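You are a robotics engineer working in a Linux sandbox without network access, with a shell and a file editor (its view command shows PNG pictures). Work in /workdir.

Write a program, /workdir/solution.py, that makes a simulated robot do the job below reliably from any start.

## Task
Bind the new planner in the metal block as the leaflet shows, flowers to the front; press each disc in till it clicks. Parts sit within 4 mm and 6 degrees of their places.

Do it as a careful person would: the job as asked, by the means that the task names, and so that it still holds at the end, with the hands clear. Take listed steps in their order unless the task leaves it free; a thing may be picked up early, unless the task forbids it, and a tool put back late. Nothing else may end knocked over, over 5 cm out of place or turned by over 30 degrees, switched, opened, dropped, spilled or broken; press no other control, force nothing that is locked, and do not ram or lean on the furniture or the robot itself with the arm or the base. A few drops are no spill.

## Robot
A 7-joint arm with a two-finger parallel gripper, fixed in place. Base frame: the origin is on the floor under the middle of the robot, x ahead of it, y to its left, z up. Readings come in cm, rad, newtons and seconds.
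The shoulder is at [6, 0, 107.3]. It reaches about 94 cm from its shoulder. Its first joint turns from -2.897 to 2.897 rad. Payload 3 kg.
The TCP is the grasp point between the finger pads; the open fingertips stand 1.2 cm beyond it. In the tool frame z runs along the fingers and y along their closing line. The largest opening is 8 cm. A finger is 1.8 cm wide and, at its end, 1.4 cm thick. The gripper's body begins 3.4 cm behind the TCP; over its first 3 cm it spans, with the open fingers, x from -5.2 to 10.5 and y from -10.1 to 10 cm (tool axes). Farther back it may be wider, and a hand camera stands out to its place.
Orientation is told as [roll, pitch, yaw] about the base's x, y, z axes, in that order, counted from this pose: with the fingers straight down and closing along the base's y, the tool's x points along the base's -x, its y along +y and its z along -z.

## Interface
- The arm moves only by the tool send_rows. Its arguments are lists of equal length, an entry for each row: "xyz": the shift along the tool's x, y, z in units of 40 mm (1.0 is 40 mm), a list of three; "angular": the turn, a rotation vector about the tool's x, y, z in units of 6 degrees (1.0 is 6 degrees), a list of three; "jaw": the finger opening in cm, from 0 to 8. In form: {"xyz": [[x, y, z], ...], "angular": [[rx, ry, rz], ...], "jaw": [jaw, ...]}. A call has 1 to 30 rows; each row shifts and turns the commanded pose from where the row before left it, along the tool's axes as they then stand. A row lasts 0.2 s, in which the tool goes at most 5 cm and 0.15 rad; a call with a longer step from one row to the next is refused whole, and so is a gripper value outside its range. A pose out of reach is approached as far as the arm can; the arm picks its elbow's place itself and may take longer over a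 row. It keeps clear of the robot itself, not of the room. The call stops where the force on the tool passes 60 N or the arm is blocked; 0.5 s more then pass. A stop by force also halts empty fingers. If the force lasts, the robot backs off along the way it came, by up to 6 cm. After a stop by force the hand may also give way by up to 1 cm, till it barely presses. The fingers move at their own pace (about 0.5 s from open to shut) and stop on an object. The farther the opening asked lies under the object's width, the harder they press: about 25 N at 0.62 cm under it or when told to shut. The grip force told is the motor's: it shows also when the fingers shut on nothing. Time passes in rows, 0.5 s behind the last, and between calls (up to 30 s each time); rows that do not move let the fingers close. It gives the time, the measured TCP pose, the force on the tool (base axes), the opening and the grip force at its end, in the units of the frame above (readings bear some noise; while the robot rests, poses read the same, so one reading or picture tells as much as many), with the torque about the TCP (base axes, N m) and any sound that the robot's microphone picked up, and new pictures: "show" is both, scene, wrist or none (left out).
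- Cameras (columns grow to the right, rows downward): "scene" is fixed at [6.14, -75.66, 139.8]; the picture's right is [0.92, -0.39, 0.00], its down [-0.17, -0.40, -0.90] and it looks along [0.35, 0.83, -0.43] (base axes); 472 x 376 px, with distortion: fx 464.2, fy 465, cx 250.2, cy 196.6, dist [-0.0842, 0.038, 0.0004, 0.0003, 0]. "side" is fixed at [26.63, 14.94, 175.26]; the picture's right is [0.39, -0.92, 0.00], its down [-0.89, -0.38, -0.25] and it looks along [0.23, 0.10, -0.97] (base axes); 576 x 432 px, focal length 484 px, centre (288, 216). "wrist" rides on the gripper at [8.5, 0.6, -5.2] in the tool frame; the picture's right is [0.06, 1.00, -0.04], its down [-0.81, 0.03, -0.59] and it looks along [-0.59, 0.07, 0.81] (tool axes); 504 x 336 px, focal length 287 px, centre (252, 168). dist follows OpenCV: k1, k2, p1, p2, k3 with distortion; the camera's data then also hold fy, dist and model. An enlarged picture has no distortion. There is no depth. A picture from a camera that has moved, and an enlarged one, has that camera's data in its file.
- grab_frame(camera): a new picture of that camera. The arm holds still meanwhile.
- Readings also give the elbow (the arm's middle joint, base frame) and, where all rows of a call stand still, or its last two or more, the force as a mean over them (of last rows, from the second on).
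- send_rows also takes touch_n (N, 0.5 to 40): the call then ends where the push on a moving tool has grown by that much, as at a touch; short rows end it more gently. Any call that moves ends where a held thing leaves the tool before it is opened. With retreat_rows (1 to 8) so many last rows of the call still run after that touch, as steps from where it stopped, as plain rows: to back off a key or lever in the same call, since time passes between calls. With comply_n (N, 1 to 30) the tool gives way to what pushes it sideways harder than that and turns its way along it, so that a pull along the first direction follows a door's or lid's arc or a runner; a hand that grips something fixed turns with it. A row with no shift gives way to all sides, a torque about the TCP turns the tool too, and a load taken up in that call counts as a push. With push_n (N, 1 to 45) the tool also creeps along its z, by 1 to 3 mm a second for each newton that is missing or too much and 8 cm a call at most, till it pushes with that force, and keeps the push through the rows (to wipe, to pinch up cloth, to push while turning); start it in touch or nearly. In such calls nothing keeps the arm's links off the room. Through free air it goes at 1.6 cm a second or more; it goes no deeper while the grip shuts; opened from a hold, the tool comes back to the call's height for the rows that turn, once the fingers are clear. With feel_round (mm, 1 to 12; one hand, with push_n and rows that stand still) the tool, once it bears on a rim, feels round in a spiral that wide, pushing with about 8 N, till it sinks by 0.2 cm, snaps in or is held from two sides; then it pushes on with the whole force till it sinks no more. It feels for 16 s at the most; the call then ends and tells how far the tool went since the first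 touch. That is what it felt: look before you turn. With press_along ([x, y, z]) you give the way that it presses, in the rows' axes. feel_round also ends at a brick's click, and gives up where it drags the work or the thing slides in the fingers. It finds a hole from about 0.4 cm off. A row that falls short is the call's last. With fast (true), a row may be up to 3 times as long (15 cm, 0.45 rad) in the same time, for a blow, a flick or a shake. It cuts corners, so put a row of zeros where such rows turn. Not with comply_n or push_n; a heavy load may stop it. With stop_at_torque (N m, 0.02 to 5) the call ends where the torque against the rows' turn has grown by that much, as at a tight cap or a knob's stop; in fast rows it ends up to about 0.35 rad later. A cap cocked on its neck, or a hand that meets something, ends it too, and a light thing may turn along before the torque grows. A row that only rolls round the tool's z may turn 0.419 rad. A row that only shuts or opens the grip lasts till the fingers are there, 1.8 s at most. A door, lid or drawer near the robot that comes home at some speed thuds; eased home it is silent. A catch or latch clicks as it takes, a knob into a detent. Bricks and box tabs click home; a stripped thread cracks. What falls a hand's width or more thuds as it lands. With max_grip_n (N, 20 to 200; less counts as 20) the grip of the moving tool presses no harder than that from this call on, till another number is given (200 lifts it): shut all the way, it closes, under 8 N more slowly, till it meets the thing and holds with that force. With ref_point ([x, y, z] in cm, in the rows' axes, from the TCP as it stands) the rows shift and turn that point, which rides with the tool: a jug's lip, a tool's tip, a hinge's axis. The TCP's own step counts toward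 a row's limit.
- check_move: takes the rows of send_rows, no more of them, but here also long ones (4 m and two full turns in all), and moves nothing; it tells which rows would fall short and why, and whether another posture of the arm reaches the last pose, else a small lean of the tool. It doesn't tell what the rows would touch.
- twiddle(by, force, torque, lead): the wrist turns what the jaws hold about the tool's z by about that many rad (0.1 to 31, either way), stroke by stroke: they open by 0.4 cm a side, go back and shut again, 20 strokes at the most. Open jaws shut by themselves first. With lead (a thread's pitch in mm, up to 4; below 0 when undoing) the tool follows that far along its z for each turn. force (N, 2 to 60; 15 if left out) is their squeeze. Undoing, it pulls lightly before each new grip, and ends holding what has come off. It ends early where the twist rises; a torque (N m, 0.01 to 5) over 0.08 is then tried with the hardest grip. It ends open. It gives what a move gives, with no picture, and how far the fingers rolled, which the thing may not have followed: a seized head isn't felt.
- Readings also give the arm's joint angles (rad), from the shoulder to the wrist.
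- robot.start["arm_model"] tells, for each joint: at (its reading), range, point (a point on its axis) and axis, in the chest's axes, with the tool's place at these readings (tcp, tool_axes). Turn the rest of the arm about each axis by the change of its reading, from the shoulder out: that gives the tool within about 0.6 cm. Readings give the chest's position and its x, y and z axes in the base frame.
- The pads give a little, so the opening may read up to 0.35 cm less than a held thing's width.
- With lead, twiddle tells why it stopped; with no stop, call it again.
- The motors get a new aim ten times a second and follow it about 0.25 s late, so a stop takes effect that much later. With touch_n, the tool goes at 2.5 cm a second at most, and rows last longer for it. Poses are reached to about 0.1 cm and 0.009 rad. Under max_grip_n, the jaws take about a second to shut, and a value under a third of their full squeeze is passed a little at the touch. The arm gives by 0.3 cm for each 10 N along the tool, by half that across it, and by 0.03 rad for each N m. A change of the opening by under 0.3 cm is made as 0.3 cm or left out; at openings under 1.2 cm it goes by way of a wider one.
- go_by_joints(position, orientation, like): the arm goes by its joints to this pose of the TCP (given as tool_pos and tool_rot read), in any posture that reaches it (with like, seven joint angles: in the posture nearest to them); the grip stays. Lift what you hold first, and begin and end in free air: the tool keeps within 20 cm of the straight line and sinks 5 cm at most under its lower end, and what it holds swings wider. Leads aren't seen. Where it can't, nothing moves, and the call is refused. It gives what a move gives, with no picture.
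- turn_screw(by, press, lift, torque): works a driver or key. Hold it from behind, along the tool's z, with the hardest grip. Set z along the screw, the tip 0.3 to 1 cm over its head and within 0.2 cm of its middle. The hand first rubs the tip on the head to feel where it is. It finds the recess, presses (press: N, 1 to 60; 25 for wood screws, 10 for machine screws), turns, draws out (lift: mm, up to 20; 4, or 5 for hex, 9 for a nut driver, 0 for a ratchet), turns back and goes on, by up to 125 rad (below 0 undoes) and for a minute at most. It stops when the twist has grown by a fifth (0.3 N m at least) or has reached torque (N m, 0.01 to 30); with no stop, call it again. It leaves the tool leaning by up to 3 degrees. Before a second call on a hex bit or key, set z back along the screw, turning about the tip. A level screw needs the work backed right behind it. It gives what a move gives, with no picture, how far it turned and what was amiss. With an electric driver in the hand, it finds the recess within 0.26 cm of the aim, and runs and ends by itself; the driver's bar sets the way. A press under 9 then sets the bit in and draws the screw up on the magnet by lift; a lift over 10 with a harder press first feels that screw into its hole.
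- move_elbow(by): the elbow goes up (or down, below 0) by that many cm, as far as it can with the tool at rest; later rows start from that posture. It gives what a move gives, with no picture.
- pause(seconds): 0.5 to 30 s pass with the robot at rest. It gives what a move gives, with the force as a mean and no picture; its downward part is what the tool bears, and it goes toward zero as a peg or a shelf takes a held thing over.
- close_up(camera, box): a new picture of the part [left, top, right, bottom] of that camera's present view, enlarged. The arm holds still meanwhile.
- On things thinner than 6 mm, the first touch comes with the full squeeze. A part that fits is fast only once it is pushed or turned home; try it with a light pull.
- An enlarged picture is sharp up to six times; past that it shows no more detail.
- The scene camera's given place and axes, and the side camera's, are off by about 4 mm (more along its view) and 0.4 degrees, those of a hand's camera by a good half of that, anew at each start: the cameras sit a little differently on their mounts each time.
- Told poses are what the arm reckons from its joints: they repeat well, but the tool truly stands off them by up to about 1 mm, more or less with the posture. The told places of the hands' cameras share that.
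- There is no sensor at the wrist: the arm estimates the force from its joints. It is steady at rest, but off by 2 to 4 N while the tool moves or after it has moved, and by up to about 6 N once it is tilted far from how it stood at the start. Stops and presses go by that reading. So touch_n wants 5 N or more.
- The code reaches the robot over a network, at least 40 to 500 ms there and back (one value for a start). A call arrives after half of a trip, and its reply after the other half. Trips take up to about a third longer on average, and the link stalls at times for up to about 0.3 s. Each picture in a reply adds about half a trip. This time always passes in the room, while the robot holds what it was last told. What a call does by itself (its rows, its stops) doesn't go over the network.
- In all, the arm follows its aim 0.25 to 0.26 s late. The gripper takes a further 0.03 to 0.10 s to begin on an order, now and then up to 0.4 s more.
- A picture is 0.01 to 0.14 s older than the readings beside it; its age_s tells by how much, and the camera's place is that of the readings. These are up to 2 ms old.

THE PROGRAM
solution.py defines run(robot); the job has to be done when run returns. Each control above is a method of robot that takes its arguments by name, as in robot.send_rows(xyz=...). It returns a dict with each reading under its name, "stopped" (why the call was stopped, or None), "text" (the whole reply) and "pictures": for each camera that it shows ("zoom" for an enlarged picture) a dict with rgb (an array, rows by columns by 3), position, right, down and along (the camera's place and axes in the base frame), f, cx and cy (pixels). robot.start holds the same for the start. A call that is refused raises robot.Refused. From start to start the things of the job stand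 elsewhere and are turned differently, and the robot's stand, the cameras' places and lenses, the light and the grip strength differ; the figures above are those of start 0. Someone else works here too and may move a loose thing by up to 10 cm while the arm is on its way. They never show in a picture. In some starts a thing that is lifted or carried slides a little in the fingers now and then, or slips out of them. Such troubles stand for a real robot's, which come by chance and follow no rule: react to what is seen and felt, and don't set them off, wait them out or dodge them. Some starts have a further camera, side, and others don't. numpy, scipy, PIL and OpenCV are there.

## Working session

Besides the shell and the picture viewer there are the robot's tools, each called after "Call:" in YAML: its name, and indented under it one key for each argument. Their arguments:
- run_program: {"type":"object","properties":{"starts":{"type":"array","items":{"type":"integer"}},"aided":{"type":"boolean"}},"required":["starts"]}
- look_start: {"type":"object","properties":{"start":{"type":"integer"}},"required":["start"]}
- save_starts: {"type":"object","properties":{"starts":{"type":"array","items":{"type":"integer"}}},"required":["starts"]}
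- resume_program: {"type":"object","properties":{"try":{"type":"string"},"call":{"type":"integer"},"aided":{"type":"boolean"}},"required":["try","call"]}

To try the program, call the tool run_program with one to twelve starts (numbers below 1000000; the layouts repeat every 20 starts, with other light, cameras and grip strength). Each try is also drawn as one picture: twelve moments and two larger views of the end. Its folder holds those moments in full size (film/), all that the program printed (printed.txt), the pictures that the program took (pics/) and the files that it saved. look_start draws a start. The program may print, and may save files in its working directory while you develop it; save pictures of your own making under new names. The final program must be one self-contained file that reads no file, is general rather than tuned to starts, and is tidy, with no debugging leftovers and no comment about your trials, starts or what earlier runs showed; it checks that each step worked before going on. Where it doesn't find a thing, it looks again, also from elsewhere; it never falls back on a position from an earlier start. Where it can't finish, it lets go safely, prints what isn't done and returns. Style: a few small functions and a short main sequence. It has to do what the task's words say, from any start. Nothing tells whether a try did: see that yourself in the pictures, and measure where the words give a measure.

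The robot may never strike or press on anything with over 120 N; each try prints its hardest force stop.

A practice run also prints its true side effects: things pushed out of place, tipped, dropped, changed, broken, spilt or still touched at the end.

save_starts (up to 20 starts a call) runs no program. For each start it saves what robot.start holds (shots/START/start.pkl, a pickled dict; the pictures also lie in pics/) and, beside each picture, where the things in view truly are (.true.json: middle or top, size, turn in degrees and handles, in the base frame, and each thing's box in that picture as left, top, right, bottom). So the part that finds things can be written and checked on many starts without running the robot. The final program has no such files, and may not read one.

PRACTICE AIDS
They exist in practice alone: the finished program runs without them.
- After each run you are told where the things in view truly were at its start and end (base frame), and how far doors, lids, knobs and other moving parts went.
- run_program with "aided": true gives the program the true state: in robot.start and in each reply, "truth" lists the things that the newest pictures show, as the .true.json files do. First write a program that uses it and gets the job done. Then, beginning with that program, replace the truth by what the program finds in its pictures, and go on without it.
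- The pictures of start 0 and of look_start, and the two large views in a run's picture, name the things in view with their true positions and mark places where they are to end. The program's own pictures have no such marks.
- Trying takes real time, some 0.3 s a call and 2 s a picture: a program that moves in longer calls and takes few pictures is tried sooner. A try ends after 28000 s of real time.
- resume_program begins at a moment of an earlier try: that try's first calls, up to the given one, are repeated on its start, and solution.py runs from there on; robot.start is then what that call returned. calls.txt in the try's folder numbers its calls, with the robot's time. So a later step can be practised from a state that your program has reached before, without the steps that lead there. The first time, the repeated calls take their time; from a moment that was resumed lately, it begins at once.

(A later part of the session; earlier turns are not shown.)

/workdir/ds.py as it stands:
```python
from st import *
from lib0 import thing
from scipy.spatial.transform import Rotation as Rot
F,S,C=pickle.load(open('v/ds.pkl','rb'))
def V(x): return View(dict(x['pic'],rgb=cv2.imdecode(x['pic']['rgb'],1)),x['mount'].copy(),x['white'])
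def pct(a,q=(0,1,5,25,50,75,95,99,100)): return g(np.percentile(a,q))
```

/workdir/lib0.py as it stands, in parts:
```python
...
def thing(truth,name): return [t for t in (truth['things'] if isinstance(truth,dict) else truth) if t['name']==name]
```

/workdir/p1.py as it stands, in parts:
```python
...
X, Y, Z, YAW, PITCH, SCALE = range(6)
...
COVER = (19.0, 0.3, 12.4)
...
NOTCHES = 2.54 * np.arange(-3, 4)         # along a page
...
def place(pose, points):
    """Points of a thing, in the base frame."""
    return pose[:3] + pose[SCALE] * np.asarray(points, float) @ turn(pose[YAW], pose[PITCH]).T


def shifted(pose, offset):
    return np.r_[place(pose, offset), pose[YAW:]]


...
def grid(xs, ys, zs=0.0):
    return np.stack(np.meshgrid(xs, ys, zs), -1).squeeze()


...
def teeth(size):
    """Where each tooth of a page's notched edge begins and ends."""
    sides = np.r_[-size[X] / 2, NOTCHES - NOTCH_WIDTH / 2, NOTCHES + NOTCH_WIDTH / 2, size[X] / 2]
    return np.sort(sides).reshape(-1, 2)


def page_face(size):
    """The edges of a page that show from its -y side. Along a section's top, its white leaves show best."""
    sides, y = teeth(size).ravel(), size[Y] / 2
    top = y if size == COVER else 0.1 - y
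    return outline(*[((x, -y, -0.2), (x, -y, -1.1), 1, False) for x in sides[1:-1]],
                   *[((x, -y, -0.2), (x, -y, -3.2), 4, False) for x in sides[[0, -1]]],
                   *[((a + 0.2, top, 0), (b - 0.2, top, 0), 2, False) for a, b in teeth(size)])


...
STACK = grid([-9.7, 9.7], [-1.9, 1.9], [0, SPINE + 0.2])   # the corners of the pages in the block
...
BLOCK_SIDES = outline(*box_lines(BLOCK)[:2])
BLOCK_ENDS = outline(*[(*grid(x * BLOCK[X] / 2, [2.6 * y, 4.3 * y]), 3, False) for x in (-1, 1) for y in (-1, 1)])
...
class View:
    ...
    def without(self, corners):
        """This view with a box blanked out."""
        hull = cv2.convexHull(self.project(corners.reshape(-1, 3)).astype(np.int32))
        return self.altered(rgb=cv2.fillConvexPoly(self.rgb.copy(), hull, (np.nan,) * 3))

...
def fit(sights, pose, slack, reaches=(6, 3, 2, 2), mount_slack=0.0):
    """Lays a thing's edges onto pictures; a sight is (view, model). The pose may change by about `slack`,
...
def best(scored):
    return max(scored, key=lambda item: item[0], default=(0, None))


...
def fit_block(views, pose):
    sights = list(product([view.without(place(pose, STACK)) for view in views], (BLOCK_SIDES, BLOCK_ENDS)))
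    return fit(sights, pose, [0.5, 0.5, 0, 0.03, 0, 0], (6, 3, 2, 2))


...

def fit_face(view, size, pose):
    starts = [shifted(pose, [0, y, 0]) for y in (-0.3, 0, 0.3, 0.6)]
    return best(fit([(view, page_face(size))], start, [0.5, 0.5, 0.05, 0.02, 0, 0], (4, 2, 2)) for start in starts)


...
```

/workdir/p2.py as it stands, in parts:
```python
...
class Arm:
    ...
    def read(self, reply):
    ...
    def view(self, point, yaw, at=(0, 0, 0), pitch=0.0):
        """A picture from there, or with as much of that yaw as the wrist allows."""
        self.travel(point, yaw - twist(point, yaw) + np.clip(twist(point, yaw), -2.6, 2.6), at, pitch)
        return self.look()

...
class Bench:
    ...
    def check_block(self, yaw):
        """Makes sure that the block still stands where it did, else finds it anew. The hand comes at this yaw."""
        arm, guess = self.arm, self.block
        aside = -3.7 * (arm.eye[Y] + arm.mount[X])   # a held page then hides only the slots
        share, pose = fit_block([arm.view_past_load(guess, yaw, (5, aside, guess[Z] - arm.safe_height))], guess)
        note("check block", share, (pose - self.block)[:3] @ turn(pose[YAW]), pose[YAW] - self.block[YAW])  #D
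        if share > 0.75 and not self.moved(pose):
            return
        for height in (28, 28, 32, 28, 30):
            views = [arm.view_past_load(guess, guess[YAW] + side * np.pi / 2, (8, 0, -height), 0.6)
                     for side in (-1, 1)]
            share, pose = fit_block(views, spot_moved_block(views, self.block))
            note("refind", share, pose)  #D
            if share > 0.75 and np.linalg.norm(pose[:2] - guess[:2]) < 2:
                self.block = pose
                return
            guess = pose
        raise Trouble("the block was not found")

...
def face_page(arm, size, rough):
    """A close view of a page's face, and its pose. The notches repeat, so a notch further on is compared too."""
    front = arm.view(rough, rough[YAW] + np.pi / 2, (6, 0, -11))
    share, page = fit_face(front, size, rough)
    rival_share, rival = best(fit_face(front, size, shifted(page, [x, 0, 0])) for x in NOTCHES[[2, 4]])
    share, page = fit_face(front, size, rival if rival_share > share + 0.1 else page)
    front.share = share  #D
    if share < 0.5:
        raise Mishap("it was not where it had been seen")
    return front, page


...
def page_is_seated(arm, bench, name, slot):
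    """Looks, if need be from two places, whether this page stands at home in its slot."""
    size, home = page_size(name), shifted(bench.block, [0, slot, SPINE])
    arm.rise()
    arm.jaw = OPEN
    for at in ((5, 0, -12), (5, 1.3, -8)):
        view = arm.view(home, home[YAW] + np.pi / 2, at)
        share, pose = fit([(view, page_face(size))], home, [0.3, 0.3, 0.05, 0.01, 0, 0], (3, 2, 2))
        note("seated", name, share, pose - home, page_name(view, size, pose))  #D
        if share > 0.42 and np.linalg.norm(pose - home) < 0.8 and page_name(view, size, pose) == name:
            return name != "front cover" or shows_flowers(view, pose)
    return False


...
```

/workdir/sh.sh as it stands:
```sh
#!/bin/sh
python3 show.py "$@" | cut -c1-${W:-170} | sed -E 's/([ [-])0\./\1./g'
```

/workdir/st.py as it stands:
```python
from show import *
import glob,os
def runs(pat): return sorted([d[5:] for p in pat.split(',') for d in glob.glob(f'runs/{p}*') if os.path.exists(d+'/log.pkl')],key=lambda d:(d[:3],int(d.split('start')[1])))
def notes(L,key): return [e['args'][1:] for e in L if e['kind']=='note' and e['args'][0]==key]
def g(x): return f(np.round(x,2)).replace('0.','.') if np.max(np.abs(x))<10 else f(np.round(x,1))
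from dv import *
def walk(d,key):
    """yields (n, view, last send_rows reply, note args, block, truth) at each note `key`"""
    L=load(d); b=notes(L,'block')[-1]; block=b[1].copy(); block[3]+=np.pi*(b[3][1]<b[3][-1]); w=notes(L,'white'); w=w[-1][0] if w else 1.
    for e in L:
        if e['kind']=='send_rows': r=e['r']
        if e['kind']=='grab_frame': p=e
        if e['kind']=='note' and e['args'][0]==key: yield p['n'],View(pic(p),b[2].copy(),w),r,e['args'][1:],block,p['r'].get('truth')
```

```bash
cd /workdir && python3 - <<'E'
def rep(f,a,b):
    s=open(f).read(); assert s.count(a)==1,(a,s.count(a)); open(f,'w').write(s.replace(a,b))
rep('p1.py','''show from its -y side. Along a section's top, its white leaves show best."""''','''show from its -y side; at a section's top, those of its white leaves."""''')
rep('p1.py',"    top = y if size == COVER else 0.1 - y\n","    tops, pieces = ([y], 2) if size == COVER else ([-0.17, 0.2], 1)\n")
rep('p1.py',"*[((a + 0.2, top, 0), (b - 0.2, top, 0), 2, False) for a, b in teeth(size)])","*[((a + 0.2, s, 0), (b - 0.2, s, 0), pieces, False) for a, b in teeth(size) for s in tops])")
rep('p1.py','''def fit_face(view, size, pose):
    starts = [shifted(pose, [0, y, 0]) for y in (-0.3, 0, 0.3, 0.6)]
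''','''def fit_face(view, size, pose, alongs=(0,), acrosses=(-0.3, 0, 0.3, 0.6)):
    starts = [shifted(pose, [x, y, 0]) for x, y in product(alongs, acrosses)]
''')
rep('p2.py','''    """A close view of a page's face, and its pose. The notches repeat, so a notch further on is compared too."""
    front = arm.view(rough, rough[YAW] + np.pi / 2, (6, 0, -11))
    share, page = fit_face(front, size, rough)
    rival_share, rival = best(fit_face(front, size, shifted(page, [x, 0, 0])) for x in NOTCHES[[2, 4]])
    share, page = fit_face(front, size, rival if rival_share > share + 0.1 else page)
''','''    """A close view of a page's face, and its pose. The notches repeat, so the next ones are compared too."""
    front = arm.view(rough, rough[YAW] + np.pi / 2, (6, 0, -11))
    _, page = fit_face(front, size, rough, NOTCHES[2:5])
    share, page = fit_face(front, size, page, NOTCHES[2:5])
''')
rep('p2.py','''        share, pose = fit([(view, page_face(size))], home, [0.3, 0.3, 0.05, 0.01, 0, 0], (3, 2, 2))
''','''        share, pose = fit_face(view, size, home, acrosses=(-0.3, 0, 0.3))
''')
rep('p2.py',"if share > 0.42 and np.linalg.norm(pose - home) < 0.8","if share > 0.58 and np.linalg.norm(pose - home) < 0.7")
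E
cat > t50.py <<'E'
from ds import *
LOAD = grid([-9.7, 9.7], [-0.3, 0.3], [-12, 0.7])
D=[x for x in C if x['truth'] and thing(x['truth'],'binding block') and x['run'][:3]>='024']
for reach in ((6,3,2,2),(3,2,2)):
    R=[]
    for x in D:
        b=x['block']; t=thing(x['truth'],'binding block')[0]; off=np.linalg.norm(t['centre'][:2]-b[:2])
        ax=Rot.from_euler('xyz',x['tool'][1]).as_matrix(); v=V(x).without(x['tool'][0]+LOAD@ax.T).without(place(b,STACK))
        s,p=fit(list(product([v],(BLOCK_SIDES,BLOCK_ENDS))),b,[.5,.5,0,.03,0,0],reach)
        mv=np.abs(place(p,STACK)-place(b,STACK)).max()
        if off<.25:
            R.append((s,mv))
            if s<=.75 or mv>.3: print(x['run'],x['n'],x['name'],round(s,2),round(mv,2),round(off,2))
        elif s>.75 and mv<=.3: print('  missed',x['run'],x['n'],round(off,2))
    R=np.array(R); print(reach,len(R),pct(R[:,0]),pct(R[:,1]))
E
export OMP_NUM_THREADS=1 OPENBLAS_NUM_THREADS=1; time python3 t50.py | tail -70
```

```text
047_start312 51 back cover 0.36 0.78 0.07
047_start318 202 front cover 0.75 0.1 0.12
047_start328 93 blue section 0.71 0.11 0.13
(6, 3, 2, 2) 1357 [. . .8 1. 1. 1. 1. 1. 1.] [. . .02 .03 .05 .08 .14 .19 .87]
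025_start216 86 blue section 0.75 0.07 0.1
028_start222 356 red 0.67 0.03 0.09
031_start228 55 back cover 0.0 0.01 0.08
031_start228 163 yellow section 0.67 0.08 0.08
031_start228 390 gold 0.57 0.07 0.08
031_start229 202 pink section 0.14 0.1 0.13
031_start231 51 back cover 0.29 0.14 0.1
031_start231 134 back cover 0.0 0.0 0.1
031_start231 161 back cover 0.0 0.0 0.1
031_start231 215 blue section 0.0 0.0 0.1
031_start231 310 blue section 0.29 0.16 0.1
031_start231 369 blue section 0.29 0.15 0.1
031_start231 373 blue section 0.0 0.04 0.1
031_start231 377 blue section 0.0 0.07 0.1
031_start233 51 back cover 0.0 0.0 0.08
031_start233 134 blue section 0.67 0.05 0.08
031_start233 382 gold 0.0 0.0 0.08
031_start234 199 pink section 0.33 0.07 0.07
031_start234 379 gold 0.0 0.04 0.07
033_start229 52 back cover 0.67 0.07 0.13
033_start229 237 pink section 0.0 0.01 0.13
033_start231 51 back cover 0.0 0.0 0.12
033_start232 56 back cover 0.0 0.0 0.01
033_start232 213 pink section 0.0 0.0 0.11
033_start238 52 back cover 0.0 0.0 0.08
033_start238 217 pink section 0.57 0.04 0.08
033_start238 221 pink section 0.0 0.0 0.08
033_start238 286 front cover 0.75 0.03 0.08
034_start231 54 back cover 0.0 0.0 0.1
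034_start231 58 back cover 0.0 0.0 0.1
034_start231 70 back cover 0.0 0.0 0.1
034_start231 285 yellow section 0.67 0.12 0.1
034_start231 289 yellow section 0.33 0.13 0.1
034_start231 315 yellow section 0.67 0.1 0.1
034_start232 86 back cover 0.0 0.08 0.04
034_start235 51 back cover 0.43 0.05 0.07
034_start235 55 back cover 0.14 0.06 0.07
034_start235 212 pink section 0.0 0.0 0.07
034_start235 408 gold 0.33 0.04 0.07
034_start236 55 back cover 0.43 0.14 0.03
034_start236 67 back cover 0.57 0.06 0.03
034_start236 215 back cover 0.67 0.06 0.03
034_start236 284 yellow section 0.14 0.09 0.13
034_start236 288 yellow section 0.0 0.21 0.13
034_start236 393 yellow section 0.67 0.11 0.13
034_start239 52 back cover 0.14 0.07 0.02
035_start231 52 back cover 0.33 0.05 0.11
  missed 035_start231 157 0.27
  missed 035_start231 209 0.3
035_start232 51 back cover 0.29 0.17 0.05
035_start232 120 blue section 0.75 0.11 0.01
035_start232 191 pink section 0.0 0.0 0.01
035_start232 304 gold 0.5 0.03 0.06
035_start232 364 gold 0.0 0.02 0.06
035_start236 52 back cover 0.0 0.0 0.03
035_start250 53 back cover 0.0 0.0 0.05
036_start252 52 back cover 0.75 0.09 0.01
036_start252 109 blue section 0.75 0.09 0.01
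036_start252 143 yellow section 0.75 0.07 0.01
036_start257 217 front cover 1.0 0.3 0.08
039_start261 428 red 0.67 0.08 0.05
042_start270 214 front cover 0.67 0.06 0.1
043_start270 200 front cover 0.67 0.08 0.1
044_start280 181 front cover 0.67 0.06 0.11
047_start328 93 blue section 0.71 0.11 0.13
(3, 2, 2) 1357 [. . .8 1. 1. 1. 1. 1. 1.] [. . .02 .03 .05 .08 .14 .18 .3]
real	0m56.671s
user	0m55.325s
sys	0m0.873s
```

```bash
cd /workdir && cat > t50.py <<'E'
from ds import *
LOAD = grid([-9.7, 9.7], [-0.3, 0.3], [-12, 0.7]); rng=np.random.default_rng(0)
D=[x for x in C if x['truth'] and thing(x['truth'],'binding block') and x['run'][:3]>='024' and not '031'<=x['run'][:3]<='035']
for reach in ((6,3,2,2),(3,2,2)):
    R=[]
    for x in D:
        ax=Rot.from_euler('xyz',x['tool'][1]).as_matrix(); v0=V(x).without(x['tool'][0]+LOAD@ax.T); o=[]
        for k in range(2):
            b=shifted(x['block'],k*np.r_[rng.choice([-1,1])*rng.uniform(.6,4),rng.uniform(-.2,.2),0])
            s,p=fit(list(product([v0.without(place(b,STACK))],(BLOCK_SIDES,BLOCK_ENDS))),b,[.5,.5,0,.03,0,0],reach)
            o+=[s*(np.abs(place(p,STACK)-place(b,STACK)).max()<.3)]
        R.append(o)
    R=np.array(R); print(reach,len(R),[(t,(R[:,0]<=t).sum(),(R[:,1]>t).sum()) for t in (.45,.55,.6,.7,.75)])
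E
export OMP_NUM_THREADS=1 OPENBLAS_NUM_THREADS=1; time python3 t50.py
```

```text
(6, 3, 2, 2) 1057 [(0.45, np.int64(4), np.int64(230)), (0.55, np.int64(4), np.int64(100)), (0.6, np.int64(4), np.int64(84)), (0.7, np.int64(9), np.int64(26)), (0.75, np.int64(17), np.int64(19))]
(3, 2, 2) 1057 [(0.45, np.int64(3), np.int64(255)), (0.55, np.int64(3), np.int64(98)), (0.6, np.int64(3), np.int64(90)), (0.7, np.int64(8), np.int64(30)), (0.75, np.int64(13), np.int64(21))]
real	1m29.956s
user	1m26.118s
sys	0m0.893s
```

```bash
cd /workdir && sed -i 's/return fit(sights, pose, \[0.5, 0.5, 0, 0.03, 0, 0\], (6, 3, 2, 2))/return fit(sights, pose, [0.5, 0.5, 0, 0.03, 0, 0], (3, 2, 2))/' p1.py && sed -i 's/if share > 0.75 and not self.moved(pose):/if share > 0.6 and not self.moved(pose):/' p2.py && grep -n "(3, 2, 2)" p1.py; ./sh.sh 047_start318 334 620 | grep -v -E "vivid|holder [0-9.]|guess" | cut -c1-190; python3 t26.py 047_start318 | cut -c1-200 | head -40
```

```text
279:    return fit(sights, pose, [0.5, 0.5, 0, 0.03, 0, 0], (3, 2, 2))
337   > 645.7 [42.21, 37.86, 103.76] [-.004, .003, 1.983] F [-1.0, .7, -.2] w .0 ['heard: thud', 'stopped in row 11: the held thing left the tool; the commanded pose
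389 flat 1. [44.637 38.031 75.805 . . 1.043] [44.716 38.183 74.831 . . 1.043]
396 settled [.037 -.025 -.019] .003
397   > 766.0 [44.72, 38.19, 75.92] [.0, .0, 2.475] F [-.8, 1.0, -.5] w 5.61 ["stopped in row 11: the force on the tool changed by as much as was asked; the commanded
398 rim 0 [-.011 . -.95]
404 settled [-.035 -.003 -.004] .003
404 tip
405 upright
415   > 809.0 [48.77, 25.25, 87.0] [.011, -.656, -.981] F [.0, 2.3, -.3] w 4.45 ['the forearm leant on something, up to 56 N', 'stops so far: 1', 'stopped in row 6: 
416   > 811.4 [49.11, 25.26, 86.91] [.024, -.653, -.993] F [.7, 2.0, -.7] w 4.45 ['the forearm leant on something, up to 60 N', 'hardest press of base, trunk or arm 
416 settled [-4.401 -.763 -4.96] .021
417   > 813.4 [49.08, 25.3, 103.8] [-.002, .002, -.981] F [-1.2, 1.3, -.3] w 4.45 ['hardest press of base, trunk or arm so far: 57 N', 'stops so far: 2']
418   > 819.8 [44.78, 38.09, 103.83] [-.008, .002, 2.466] F [-.5, 2.3, -.3] w 4.45 ['hardest press of base, trunk or arm so far: 57 N', 'stops so far: 2']
419   > 821.9 [44.64, 38.1, 80.81] [.005, .0, 2.48] F [.3, 1.1, -1.3] w 4.45 ['hardest press of base, trunk or arm so far: 57 N', 'stops so far: 2']
420   > 823.0 [44.66, 38.14, 80.99] [.005, .0, 2.471] F [-.3, 1.3, -.7] w 4.45 ['hardest press of base, trunk or arm so far: 57 N', 'stops so far: 2']
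421   > 824.0 [44.71, 38.17, 80.93] [.005, .0, 2.48] F [-.1, 1.1, -.6] w 4.45 ['hardest press of base, trunk or arm so far: 57 N', 'stops so far: 2']
421 settled [.014 -.002 -.01] -.005
422   > 829.2 [44.59, 38.25, 77.43] [.005, .0, 2.477] F [-.7, 1.6, -.1] w 4.45 ['hardest press of base, trunk or arm so far: 57 N', 'stops so far: 2', "stopped in row
423   > 830.5 [44.7, 38.19, 77.46] [.005, .0, 2.477] F [-.5, 1.8, -.3] w 5.75 ['hardest press of base, trunk or arm so far: 57 N', 'stops so far: 2']
424   > 832.6 [44.72, 38.1, 103.78] [.0, .002, 2.477] F [.1, .8, -.7] w 5.75 ['hardest press of base, trunk or arm so far: 57 N', 'stops so far: 2']
425   > 836.7 [61.65, 22.13, 104.2] [.005, .6, .606] F [-.4, 2.6, -1.8] w 7.99 ['hardest press of base, trunk or arm so far: 57 N', 'stops so far: 2']
428   > 841.8 [51.15, 14.82, 103.83] [.004, .0, .628] F [-1.6, .9, -.5] w 7.99 ['hardest press of base, trunk or arm so far: 57 N', 'stops so far: 2']
429   > 843.3 [51.13, 14.85, 93.72] [-.002, .002, .628] F [.6, 1.6, .4] w 7.99 ['hardest press of base, trunk or arm so far: 57 N', 'stops so far: 2']
431   > 848.0 [51.04, 14.81, 103.81] [-.002, .002, .628] F [.2, 1.8, -1.2] w 7.99 ['hardest press of base, trunk or arm so far: 57 N', 'stops so far: 2']
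432   > 850.0 [63.46, 20.21, 104.19] [.009, .599, .473] F [-.5, 1.2, -1.1] w 7.99 ['hardest press of base, trunk or arm so far: 57 N', 'stops so far: 2']
434   > 853.0 [51.03, 14.67, 103.86] [-.005, .0, .583] F [-.2, 2.1, -.4] w 7.99 ['hardest press of base, trunk or arm so far: 57 N', 'stops so far: 2']
435   > 854.5 [51.05, 14.59, 93.68] [.001, .0, .572] F [-.2, .6, -.5] w 7.99 ['hardest press of base, trunk or arm so far: 57 N', 'stops so far: 2']
437   > 857.4 [51.01, 14.69, 103.81] [.001, -.002, .572] F [-.4, 2.2, -.8] w 7.99 ['hardest press of base, trunk or arm so far: 57 N', 'stops so far: 2']
438   > 859.7 [57.81, -4.53, 124.33] [-.002, .347, -.086] F [-1.0, 1.7, -1.2] w 7.99 ['hardest press of base, trunk or arm so far: 57 N', 'stops so far: 2']
440   > 862.5 [51.14, 26.08, 124.36] [-.004, .353, .521] F [.0, 2.0, .4] w 7.99 ['hardest press of base, trunk or arm so far: 57 N', 'stops so far: 2']
442   > 865.6 [27.94, 47.1, 124.4] [.005, .347, 1.136] F [.2, 1.7, -.9] w 7.99 ['hardest press of base, trunk or arm so far: 57 N', 'stops so far: 2']
444   > 868.4 [-3.02, 51.19, 124.38] [-.002, .349, 1.747] F [.3, 1.0, -.4] w 7.99 ['hardest press of base, trunk or arm so far: 57 N', 'stops so far: 2']
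446   > 874.8 [61.3, 22.09, 104.11] [.002, .601, .627] F [-1.4, 1.8, .1] w 7.99 ['hardest press of base, trunk or arm so far: 57 N', 'stops so far: 2']
448   > 877.6 [51.1, 14.97, 103.85] [.002, .002, .628] F [.4, 2.1, -.3] w 7.99 ['hardest press of base, trunk or arm so far: 57 N', 'stops so far: 2']
449   > 879.1 [51.22, 14.84, 93.63] [-.005, .0, .628] F [-.7, .8, -.9] w 7.99 ['hardest press of base, trunk or arm so far: 57 N', 'stops so far: 2']
451   > 882.0 [51.18, 14.78, 103.82] [.0, .002, .629] F [-.9, 1.8, -.7] w 7.99 ['hardest press of base, trunk or arm so far: 57 N', 'stops so far: 2']
452   > 885.0 [59.77, -21.72, 124.26] [.004, .346, -.383] F [-1.2, 1.2, -1.4] w 7.99 ['hardest press of base, trunk or arm so far: 57 N', 'stops so far: 2']
454   > 888.1 [62.4, 13.11, 124.31] [-.003, .353, .227] F [-.7, 1.4, .4] w 7.99 ['hardest press of base, trunk or arm so far: 57 N', 'stops so far: 2']
456   > 891.9 [45.02, 43.04, 124.38] [.0, .351, .838] F [-.1, 2.3, -.8] w 7.99 ['hardest press of base, trunk or arm so far: 57 N', 'stops so far: 2']
458   > 895.1 [13.09, 57.63, 124.36] [.002, .346, 1.445] F [.7, 2.1, -.8] w 7.99 ['hardest press of base, trunk or arm so far: 57 N', 'stops so far: 2']
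460   > 898.4 [-21.21, 51.11, 124.3] [.0, .349, 2.056] F [.2, 1.5, -.1] w 7.99 ['hardest press of base, trunk or arm so far: 57 N', 'stops so far: 2']
462   > 906.7 [63.28, 21.01, 104.41] [-.003, .595, .475] F [-1.5, 1.5, -1.4] w 7.99 ['hardest press of base, trunk or arm so far: 57 N', 'stops so far: 2']
464   > 910.3 [51.16, 14.5, 103.86] [-.002, .006, .625] F [-.7, 2.1, -.1] w 7.99 ['hardest press of base, trunk or arm so far: 57 N', 'stops so far: 2']
465   > 911.8 [51.1, 14.49, 93.71] [.004, .003, .625] F [.0, 1.8, -.7] w 7.99 ['hardest press of base, trunk or arm so far: 57 N', 'stops so far: 2']
467   > 914.6 [51.0, 14.52, 103.76] [.0, -.004, .632] F [-.7, 2.0, -1.9] w 7.99 ['hardest press of base, trunk or arm so far: 57 N', 'stops so far: 2']
468   > 916.7 [61.81, 22.13, 104.24] [.0, .598, .607] F [-.8, 1.5, -1.0] w 7.99 ['hardest press of base, trunk or arm so far: 57 N', 'stops so far: 2']
470   > 919.5 [51.3, 14.8, 103.86] [.0, -.005, .628] F [-.4, 1.7, .8] w 7.99 ['hardest press of base, trunk or arm so far: 57 N', 'stops so far: 2']
471   > 921.1 [51.41, 14.65, 93.66] [-.002, .009, .626] F [-1.0, 3.2, -.3] w 7.99 ['hardest press of base, trunk or arm so far: 57 N', 'stops so far: 2']
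473   > 924.3 [51.4, 14.68, 103.85] [-.002, .004, .628] F [.1, 2.0, -.4] w 7.99 ['hardest press of base, trunk or arm so far: 57 N', 'stops so far: 2']
474   > 926.6 [49.45, 42.88, 103.94] [.0, -.007, .777] F [-.2, .6, -.4] w 7.99 ['hardest press of base, trunk or arm so far: 57 N', 'stops so far: 2']
475   > 928.6 [49.56, 42.96, 100.12] [.003, .599, .784] F [-.1, 1.5, -1.5] w 7.99 ['hardest press of base, trunk or arm so far: 57 N', 'stops so far: 2']
476 flat 1. [44.534 38.028 75.805 . . 1.043] [44.621 38.21 74.783 . . 1.043]
477   > 931.0 [49.5, 42.88, 103.78] [-.002, .003, .778] F [-1.1, 1.6, -.7] w 5.61 ['hardest press of base, trunk or arm so far: 57 N', 'stops so far: 2']
478   > 934.7 [44.69, 38.24, 103.82] [-.003, -.002, 2.485] F [.6, 1.5, .5] w 5.61 ['hardest press of base, trunk or arm so far: 57 N', 'stops so far: 2']
479   > 936.2 [44.64, 38.25, 94.82] [.007, .002, 2.482] F [-.7, .3, -.2] w 5.61 ['hardest press of base, trunk or arm so far: 57 N', 'stops so far: 2']
480   > 943.1 [44.58, 38.15, 79.8] [.0, -.002, 2.482] F [.6, .5, -.4] w 5.61 ['hardest press of base, trunk or arm so far: 57 N', 'stops so far: 2']
481   > 945.2 [44.61, 38.2, 76.98] [-.002, .003, 2.477] F [-.3, 1.2, -.6] w 5.61 ['hardest press of base, trunk or arm so far: 57 N', 'stops so far: 2']
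481 settled [.004 -.01 .003] .003
482   > 948.3 [44.68, 38.26, 75.91] [.0, .002, 2.477] F [-.4, .9, 1.5] w 5.61 ['hardest press of base, trunk or arm so far: 57 N', 'stops so far: 2', "stopped in row 
483   > 950.0 [44.66, 38.25, 75.91] [.0, .002, 2.477] F [-.2, .8, -.7] w 4.45 ['hardest press of base, trunk or arm so far: 57 N', 'stops so far: 2']
483 rim 0 [.008 . -.95]
484   > 951.6 [44.6, 38.18, 78.9] [.0, .002, 2.477] F [-.5, 1.4, -1.8] w 4.45 ['hardest press of base, trunk or arm so far: 57 N', 'stops so far: 2']
485   > 954.5 [44.72, 38.17, 103.77] [.0, -.005, 2.484] F [-.9, 1.1, -.6] w 4.45 ['hardest press of base, trunk or arm so far: 57 N', 'stops so far: 2']
486   > 959.5 [43.62, 24.77, 103.75] [.0, -.004, -.174] F [-.7, 1.1, -.2] w 4.45 ['hardest press of base, trunk or arm so far: 57 N', 'stops so far: 2']
487   > 961.9 [43.71, 24.82, 82.61] [-.005, .335, -.182] F [-.7, 1.7, -.8] w 3.13 ['heard: thud', 'hardest press of base, trunk or arm so far: 57 N', 'stops so far: 
488   > 963.8 [43.68, 24.81, 103.81] [-.004, .002, -.18] F [-1.5, .9, -.5] w 3.13 ['hardest press of base, trunk or arm so far: 57 N', 'stops so far: 2']
489   > 966.4 [61.79, 22.16, 104.31] [.0, .593, .609] F [.0, .8, -.9] w 7.99 ['hardest press of base, trunk or arm so far: 57 N', 'stops so far: 2']
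491   > 969.4 [51.08, 14.61, 103.82] [.005, -.002, .625] F [-.6, 1.9, .3] w 7.99 ['hardest press of base, trunk or arm so far: 57 N', 'stops so far: 2']
492   > 970.9 [51.11, 14.61, 93.71] [-.007, .004, .634] F [.9, 2.3, .7] w 7.99 ['hardest press of base, trunk or arm so far: 57 N', 'stops so far: 2']
494   > 975.6 [51.16, 14.57, 103.8] [.0, .0, .634] F [-1.4, .8, -.6] w 7.99 ['hardest press of base, trunk or arm so far: 57 N', 'stops so far: 2']
495   > 977.5 [63.19, 20.36, 104.3] [.004, .597, .468] F [-1.1, .4, .2] w 7.99 ['hardest press of base, trunk or arm so far: 57 N', 'stops so far: 2']
497   > 980.4 [51.26, 14.85, 103.76] [.002, -.002, .63] F [-.1, 2.0, -1.3] w 7.99 ['hardest press of base, trunk or arm so far: 57 N', 'stops so far: 2']
498   > 981.9 [51.22, 14.76, 93.66] [.002, .003, .63] F [-.5, 1.9, .6] w 7.99 ['hardest press of base, trunk or arm so far: 57 N', 'stops so far: 2']
500   > 984.9 [51.15, 14.84, 103.84] [.002, .002, .63] F [.3, 1.2, .0] w 7.99 ['hardest press of base, trunk or arm so far: 57 N', 'stops so far: 2']
501   > 987.3 [57.79, -4.45, 124.35] [-.004, .349, -.092] F [-.8, .9, -.2] w 7.99 ['hardest press of base, trunk or arm so far: 57 N', 'stops so far: 2']
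503   > 990.1 [50.9, 26.03, 124.27] [-.002, .353, .527] F [.2, .6, -.9] w 7.99 ['hardest press of base, trunk or arm so far: 57 N', 'stops so far: 2']
505   > 993.1 [27.96, 47.16, 124.34] [.002, .347, 1.134] F [.1, 1.3, .4] w 7.99 ['hardest press of base, trunk or arm so far: 57 N', 'stops so far: 2']
507   > 996.0 [-3.08, 51.29, 124.15] [-.009, .356, 1.744] F [.8, 1.3, .8] w 7.99 ['hardest press of base, trunk or arm so far: 57 N', 'stops so far: 2']
509   > 1002.6 [61.57, 22.22, 103.72] [.009, .602, .633] F [.0, 1.3, -.1] w 7.99 ['hardest press of base, trunk or arm so far: 57 N', 'stops so far: 2']
511   > 1005.6 [51.0, 14.78, 103.84] [.0, -.002, .632] F [-.1, 1.7, -.4] w 7.99 ['hardest press of base, trunk or arm so far: 57 N', 'stops so far: 2']
512   > 1007.2 [51.12, 14.68, 93.63] [.0, .004, .623] F [-.9, 1.9, -.2] w 7.99 ['hardest press of base, trunk or arm so far: 57 N', 'stops so far: 2']
514   > 1009.9 [51.08, 14.65, 103.92] [.0, .0, .623] F [-.1, 1.8, -1.0] w 7.99 ['hardest press of base, trunk or arm so far: 57 N', 'stops so far: 2']
515   > 1013.0 [59.77, -21.73, 124.15] [.002, .347, -.382] F [-1.0, 1.4, -1.4] w 7.99 ['hardest press of base, trunk or arm so far: 57 N', 'stops so far: 2']
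517   > 1016.8 [62.61, 12.84, 124.41] [.0, .352, .22] F [-.8, 2.2, -.6] w 7.99 ['hardest press of base, trunk or arm so far: 57 N', 'stops so far: 2']
519   > 1020.0 [44.57, 43.06, 124.31] [-.002, .347, .845] F [-.5, .9, .1] w 7.99 ['hardest press of base, trunk or arm so far: 57 N', 'stops so far: 2']
521   > 1023.1 [13.15, 57.66, 124.44] [.0, .351, 1.447] F [.3, .9, .6] w 7.99 ['hardest press of base, trunk or arm so far: 57 N', 'stops so far: 2']
523   > 1026.2 [-21.21, 51.22, 124.43] [.003, .351, 2.06] F [.8, 1.3, -.6] w 7.99 ['hardest press of base, trunk or arm so far: 57 N', 'stops so far: 2']
525   > 1034.7 [63.41, 20.45, 103.98] [.003, .6, .477] F [-.7, .8, -.5] w 7.99 ['hardest press of base, trunk or arm so far: 57 N', 'stops so far: 2']
527   > 1038.3 [51.15, 14.56, 103.81] [.004, -.002, .625] F [-.8, 1.4, -.3] w 7.99 ['hardest press of base, trunk or arm so far: 57 N', 'stops so far: 2']
528   > 1040.0 [51.05, 14.6, 93.6] [-.003, .005, .623] F [-.3, 1.4, .2] w 7.99 ['hardest press of base, trunk or arm so far: 57 N', 'stops so far: 2']
530   > 1042.8 [51.07, 14.63, 103.79] [.002, .0, .625] F [.1, 2.4, -1.0] w 7.99 ['hardest press of base, trunk or arm so far: 57 N', 'stops so far: 2']
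531   > 1044.8 [61.7, 22.18, 104.33] [-.002, .599, .611] F [-.2, 2.4, -1.4] w 7.99 ['hardest press of base, trunk or arm so far: 57 N', 'stops so far: 2']
533   > 1047.7 [51.26, 14.84, 103.73] [-.002, -.002, .63] F [-.5, 1.9, -.1] w 7.99 ['hardest press of base, trunk or arm so far: 57 N', 'stops so far: 2']
534   > 1049.3 [51.34, 14.69, 93.76] [-.002, .0, .628] F [-.6, 1.5, -.7] w 7.99 ['hardest press of base, trunk or arm so far: 57 N', 'stops so far: 2']
536   > 1052.7 [51.31, 14.77, 103.81] [.003, .004, .621] F [-.7, .6, -.6] w 7.99 ['hardest press of base, trunk or arm so far: 57 N', 'stops so far: 2']
537   > 1055.0 [57.83, -4.54, 124.27] [.005, .342, -.086] F [-.7, .9, -.3] w 7.99 ['hardest press of base, trunk or arm so far: 57 N', 'stops so far: 2']
539   > 1057.8 [50.92, 25.99, 124.37] [.0, .354, .527] F [-1.0, 1.5, -.2] w 7.99 ['hardest press of base, trunk or arm so far: 57 N', 'stops so far: 2']
541   > 1060.7 [28.01, 47.02, 124.27] [-.002, .351, 1.133] F [1.1, 1.3, -.4] w 7.99 ['hardest press of base, trunk or arm so far: 57 N', 'stops so far: 2']
543   > 1063.7 [-3.11, 51.2, 124.47] [.007, .349, 1.748] F [.4, 1.7, .2] w 7.99 ['hardest press of base, trunk or arm so far: 57 N', 'stops so far: 2']
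545   > 1068.7 [44.13, 28.52, 103.84] [-.005, -.003, .639] F [.2, 2.0, .0] w 7.99 ['hardest press of base, trunk or arm so far: 57 N', 'stops so far: 2']
546   > 1070.6 [44.13, 28.39, 100.28] [.005, .597, .642] F [-.7, 1.9, .3] w 7.99 ['hardest press of base, trunk or arm so far: 57 N', 'stops so far: 2']
547 flat 1. [38.552 24.227 75.805 . . 1.043] [38.548 24.416 74.724 . . 1.043]
548   > 1073.9 [44.25, 28.29, 103.71] [.0, .005, .639] F [-1.0, 2.1, -.1] w 5.61 ['hardest press of base, trunk or arm so far: 57 N', 'stops so far: 2']
549   > 1077.5 [38.56, 24.45, 103.74] [-.005, .002, 2.351] F [-.2, 1.1, -.6] w 5.61 ['hardest press of base, trunk or arm so far: 57 N', 'stops so far: 2']
550   > 1079.0 [38.51, 24.38, 94.72] [.002, -.003, 2.339] F [-.5, .0, .2] w 5.61 ['hardest press of base, trunk or arm so far: 57 N', 'stops so far: 2']
551   > 1085.9 [38.46, 24.38, 80.04] [.002, -.003, 2.346] F [-2.0, 1.2, -1.1] w 5.61 ['hardest press of base, trunk or arm so far: 57 N', 'stops so far: 2']
552   > 1088.2 [38.56, 24.39, 76.87] [.003, -.003, 2.344] F [-1.4, 1.3, -.7] w 5.61 ['hardest press of base, trunk or arm so far: 57 N', 'stops so far: 2']
552 settled [.021 -.017 .054] -.
553   > 1090.7 [38.58, 24.38, 75.94] [-.002, .003, 2.346] F [-.9, 1.2, .7] w 5.61 ['hardest press of base, trunk or arm so far: 57 N', 'stops so far: 2', "stopped in 
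554   > 1092.6 [38.54, 24.37, 75.96] [.004, .001, 2.346] F [-1.6, 1.1, -.1] w 4.49 ['hardest press of base, trunk or arm so far: 57 N', 'stops so far: 2']
554 rim 0 [.029 . -.95]
555   > 1094.3 [38.48, 24.4, 78.98] [-.005, -.003, 2.346] F [-.4, .1, -.6] w 4.49 ['hardest press of base, trunk or arm so far: 57 N', 'stops so far: 2']
556   > 1097.1 [38.46, 24.49, 103.79] [-.003, .004, 2.346] F [-.6, 1.7, -1.5] w 4.49 ['hardest press of base, trunk or arm so far: 57 N', 'stops so far: 2']
557   > 1102.0 [43.71, 24.73, 103.81] [-.003, .006, -.176] F [-.6, .7, -.7] w 4.49 ['hardest press of base, trunk or arm so far: 57 N', 'stops so far: 2']
558   > 1104.9 [43.75, 24.66, 79.66] [.0, .379, -.185] F [-2.0, .6, -.8] w 4.45 ['hardest press of base, trunk or arm so far: 57 N', 'stops so far: 2']
559   > 1106.0 [43.73, 24.65, 79.55] [.0, .379, -.185] F [-2.1, .6, -.5] w 4.45 ['hardest press of base, trunk or arm so far: 57 N', 'stops so far: 2']
560   > 1107.0 [43.73, 24.74, 79.55] [.0, .379, -.177] F [-2.0, .7, -.5] w 4.45 ['hardest press of base, trunk or arm so far: 57 N', 'stops so far: 2']
560 settled [-.037 -.007 .024] -.
560 tip
561   > 1112.3 [43.72, 24.77, 76.94] [.0, .381, -.174] F [-5.1, .0, 12.0] w 4.45 ['hardest press of base, trunk or arm so far: 57 N', 'stops so far: 2']
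561 upright
562   > 1114.3 [43.61, 24.77, 81.16] [.0, .377, -.175] F [-1.8, 2.1, -.7] w 4.45 ['hardest press of base, trunk or arm so far: 57 N', 'stops so far: 2']
563   > 1116.7 [43.51, 24.69, 103.87] [.005, -.002, -.18] F [-.8, 1.4, -.9] w 4.45 ['hardest press of base, trunk or arm so far: 57 N', 'stops so far: 2']
564   > 1119.3 [61.79, 22.12, 104.26] [-.002, .597, .615] F [.1, 1.5, -1.1] w 4.45 ['hardest press of base, trunk or arm so far: 57 N', 'stops so far: 2']
566   > 1122.1 [51.19, 14.97, 103.78] [.0, .002, .574] F [-.3, 1.2, -1.4] w 4.45 ['hardest press of base, trunk or arm so far: 57 N', 'stops so far: 2']
567   > 1123.6 [51.38, 14.84, 93.72] [-.002, .004, .572] F [-.9, 1.4, -.3] w 4.45 ['hardest press of base, trunk or arm so far: 57 N', 'stops so far: 2']
569   > 1126.5 [51.27, 14.78, 103.85] [.0, .0, .572] F [-1.0, .8, -.4] w 4.45 ['hardest press of base, trunk or arm so far: 57 N', 'stops so far: 2']
570   > 1129.8 [48.48, 25.45, 103.89] [.002, .003, -.967] F [-.3, 1.2, -.7] w 4.45 ['hardest press of base, trunk or arm so far: 57 N', 'stops so far: 2']
571   > 1133.5 [48.43, 25.26, 84.5] [.003, -.681, -.977] F [1.1, 1.1, -.7] w 4.45 ['hardest press of base, trunk or arm so far: 57 N', 'stops so far: 2']
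572   > 1136.1 [48.46, 25.38, 80.23] [.003, -.681, -.977] F [.5, 1.1, .1] w 4.45 ['hardest press of base, trunk or arm so far: 57 N', 'stops so far: 2']
572 settled [.002 -.042 -.009] .003
572 reseat 0
573   > 1140.0 [48.48, 25.55, 79.58] [.005, -.674, -.983] F [.8, .7, -.5] w 4.45 ['the forearm leant on something, up to 38 N', 'hardest press of base, trunk or arm
574   > 1141.0 [48.45, 25.12, 80.09] [-.007, -.686, -.96] F [.3, .6, -1.1] w 4.45 ['the forearm leant on something, up to 9 N', 'hardest press of base, trunk or arm 
575   > 1142.1 [48.47, 25.24, 80.2] [-.007, -.686, -.969] F [.9, -.2, -.7] w 4.45 ['hardest press of base, trunk or arm so far: 57 N', 'stops so far: 2']
575 settled [.015 .033 .015] -.002
575 reseat .12
576   > 1146.0 [48.78, 25.5, 79.29] [.018, -.67, -.99] F [.4, 1.0, .5] w 4.45 ['the forearm leant on something, up to 61 N', 'hardest press of base, trunk or arm so 
577   > 1147.3 [48.31, 25.41, 80.15] [-.007, -.682, -.965] F [.0, 1.7, -.3] w 4.45 ['the forearm leant on something, up to 7 N', 'hardest press of base, trunk or arm
578   > 1148.3 [48.32, 25.42, 80.19] [-.007, -.682, -.967] F [.5, 1.6, -.1] w 4.45 ['hardest press of base, trunk or arm so far: 58 N', 'stops so far: 3']
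579   > 1149.4 [48.38, 25.48, 80.26] [.0, -.676, -.981] F [.3, 2.0, -.1] w 4.45 ['hardest press of base, trunk or arm so far: 58 N', 'stops so far: 3']
580   > 1150.5 [48.37, 25.48, 80.25] [-.007, -.684, -.965] F [.4, 2.2, .1] w 4.45 ['hardest press of base, trunk or arm so far: 58 N', 'stops so far: 3']
580 settled [-.004 -.022 -.033] -.006
580 reseat -.12
581   > 1153.7 [48.4, 25.41, 79.52] [.0, -.677, -.972] F [.0, 1.4, -.2] w 4.45 ['hardest press of base, trunk or arm so far: 58 N', 'stops so far: 3', "stopped in ro
582   > 1154.7 [48.48, 25.19, 80.2] [.0, -.675, -.97] F [.4, 1.2, -.6] w 4.45 ['hardest press of base, trunk or arm so far: 58 N', 'stops so far: 3']
583   > 1155.8 [48.6, 25.2, 80.28] [.009, -.682, -.986] F [.3, 1.1, -1.0] w 4.45 ['hardest press of base, trunk or arm so far: 58 N', 'stops so far: 3']
584   > 1157.1 [48.58, 25.12, 80.16] [-.007, -.683, -.965] F [.5, 1.8, -.1] w 4.45 ['hardest press of base, trunk or arm so far: 58 N', 'stops so far: 3']
584 settled [.011 .007 .072] -.006
584 reseat .24
585   > 1160.3 [48.56, 25.23, 79.5] [.0, -.675, -.972] F [1.4, 1.8, .5] w 4.45 ['hardest press of base, trunk or arm so far: 58 N', 'stops so far: 3', "stopped in row
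586   > 1161.3 [48.28, 25.45, 80.25] [.009, -.682, -.978] F [2.1, 1.1, 1.1] w 4.45 ['hardest press of base, trunk or arm so far: 58 N', 'stops so far: 3']
587   > 1162.4 [48.27, 25.55, 80.21] [.009, -.682, -.978] F [2.0, 1.0, .4] w 4.45 ['hardest press of base, trunk or arm so far: 58 N', 'stops so far: 3']
587 settled [.019 .014 .002] .002
587 reseat -.24
588   > 1165.1 [48.37, 25.52, 79.58] [-.007, -.684, -.967] F [1.9, 1.1, .3] w 4.45 ['hardest press of base, trunk or arm so far: 58 N', 'stops so far: 3', "stopped in
589   > 1166.2 [48.53, 25.01, 80.23] [.0, -.676, -.972] F [1.7, 1.6, .1] w 4.45 ['hardest press of base, trunk or arm so far: 58 N', 'stops so far: 3']
590   > 1167.3 [48.64, 25.12, 80.23] [.0, -.677, -.972] F [1.6, 1.4, .5] w 4.45 ['hardest press of base, trunk or arm so far: 58 N', 'stops so far: 3']
590 settled [.04 -.045 -.036] -.001
590 reseat .36
591   > 1170.1 [48.64, 25.14, 79.65] [.0, -.677, -.972] F [.9, -.2, .1] w 4.45 ['hardest press of base, trunk or arm so far: 58 N', 'stops so far: 3', "stopped in r
592   > 1171.2 [48.24, 25.64, 80.24] [.009, -.683, -.986] F [1.8, .3, -1.0] w 4.45 ['hardest press of base, trunk or arm so far: 58 N', 'stops so far: 3']
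592 settled [-.023 -.007 -.003] .01
592 reseat -.36
593   > 1173.9 [48.3, 25.55, 79.7] [.004, -.679, -.977] F [.9, .8, -.1] w 4.45 ['hardest press of base, trunk or arm so far: 58 N', 'stops so far: 3', "stopped in r
594   > 1176.0 [48.26, 25.67, 103.79] [-.004, -.003, -.972] F [-.3, 1.0, -1.1] w 4.45 ['hardest press of base, trunk or arm so far: 58 N', 'stops so far: 3']
595   > 1182.0 [38.53, 24.43, 103.8] [-.002, .003, 2.344] F [-.5, .5, .1] w 4.45 ['hardest press of base, trunk or arm so far: 58 N', 'stops so far: 3']
596   > 1184.1 [38.46, 24.47, 80.94] [.002, -.004, 2.342] F [-.6, 1.0, .3] w 4.45 ['hardest press of base, trunk or arm so far: 58 N', 'stops so far: 3']
597   > 1185.2 [38.58, 24.33, 80.93] [.004, -.004, 2.342] F [-1.2, .8, -.5] w 4.45 ['hardest press of base, trunk or arm so far: 58 N', 'stops so far: 3']
597 settled [.057 .001 .03] .004
598   > 1190.1 [38.51, 24.36, 77.51] [-.002, .004, 2.351] F [-.6, .0, .1] w 4.45 ['hardest press of base, trunk or arm so far: 58 N', 'stops so far: 3', "stopped in 
599   > 1191.6 [38.58, 24.34, 77.49] [-.002, .004, 2.351] F [-.7, -.1, .1] w 5.75 ['hardest press of base, trunk or arm so far: 58 N', 'stops so far: 3']
600   > 1193.8 [38.55, 24.2, 103.86] [-.002, -.005, 2.351] F [-.9, .6, -.2] w 5.75 ['hardest press of base, trunk or arm so far: 58 N', 'stops so far: 3']
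601   > 1197.6 [61.89, 22.07, 104.33] [-.005, .604, .597] F [-.1, 1.2, -.8] w 7.96 ['hardest press of base, trunk or arm so far: 58 N', 'stops so far: 3']
604   > 1204.1 [51.31, 14.68, 103.74] [-.005, -.004, .576] F [-1.2, .8, -1.6] w 7.96 ['hardest press of base, trunk or arm so far: 58 N', 'stops so far: 3']
605   > 1205.6 [51.24, 14.8, 93.71] [.005, .003, .576] F [-.5, .8, -1.2] w 7.96 ['hardest press of base, trunk or arm so far: 58 N', 'stops so far: 3']
607   > 1210.2 [51.15, 14.8, 103.88] [.0, -.001, .576] F [-1.3, -.5, -1.6] w 7.96 ['hardest press of base, trunk or arm so far: 58 N', 'stops so far: 3']
608   > 1212.8 [61.55, 22.29, 104.16] [.002, .598, .627] F [.2, .7, -.7] w 7.96 ['hardest press of base, trunk or arm so far: 58 N', 'stops so far: 3']
610   > 1216.5 [51.53, 14.62, 103.77] [-.004, .007, .632] F [-.9, 1.0, -1.1] w 7.96 ['hardest press of base, trunk or arm so far: 58 N', 'stops so far: 3']
611   > 1218.7 [51.34, 14.57, 93.8] [.001, .0, .632] F [-2.1, 1.0, -1.1] w 7.96 ['hardest press of base, trunk or arm so far: 58 N', 'stops so far: 3']
613   > 1221.5 [51.28, 14.52, 103.77] [.001, .0, .632] F [-.2, 2.0, -1.3] w 7.96 ['hardest press of base, trunk or arm so far: 58 N', 'stops so far: 3']
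614   > 1223.8 [57.57, -4.6, 124.32] [.004, .344, -.091] F [-1.3, .7, -.1] w 7.96 ['hardest press of base, trunk or arm so far: 58 N', 'stops so far: 3']
616   > 1226.8 [51.09, 26.05, 124.24] [-.002, .354, .527] F [-1.2, .7, -1.3] w 7.96 ['hardest press of base, trunk or arm so far: 58 N', 'stops so far: 3']
618   > 1229.8 [28.13, 47.22, 124.37] [.0, .351, 1.131] F [-.5, -.2, -1.6] w 7.96 ['hardest press of base, trunk or arm so far: 58 N', 'stops so far: 3']
620   > 1232.8 [-3.06, 51.26, 124.32] [-.003, .351, 1.742] F [1.0, .5, -.4] w 7.96 ['hardest press of base, trunk or arm so far: 58 N', 'stops so far: 3']
047_start318 
  @388 share1. err[-.08 -.12 -.17] stop@397 rim0[-.09 .09 -.03] disc @405[.1 -.1 .] upright bindi@415[.1 . .] stop@415 bindi@416[. .1 .] stop@416 stop@422
  @475 share1. err[-.08 -.09 -.22] stop@482 rim0[.01 .06 -.04] stop@487
  @546 share1. err[-.05 -.08 -.28] stop@553 rim0[.05 .07 .01] disc @561[.1 . -1.] upright disc @562[. -.1 .] seat0 bindi@573[1.1 2. -1.] stop@573 seat0.12 bindi@576[.2 .3 .] disc @576[.1 .1 1.] stop@5
```

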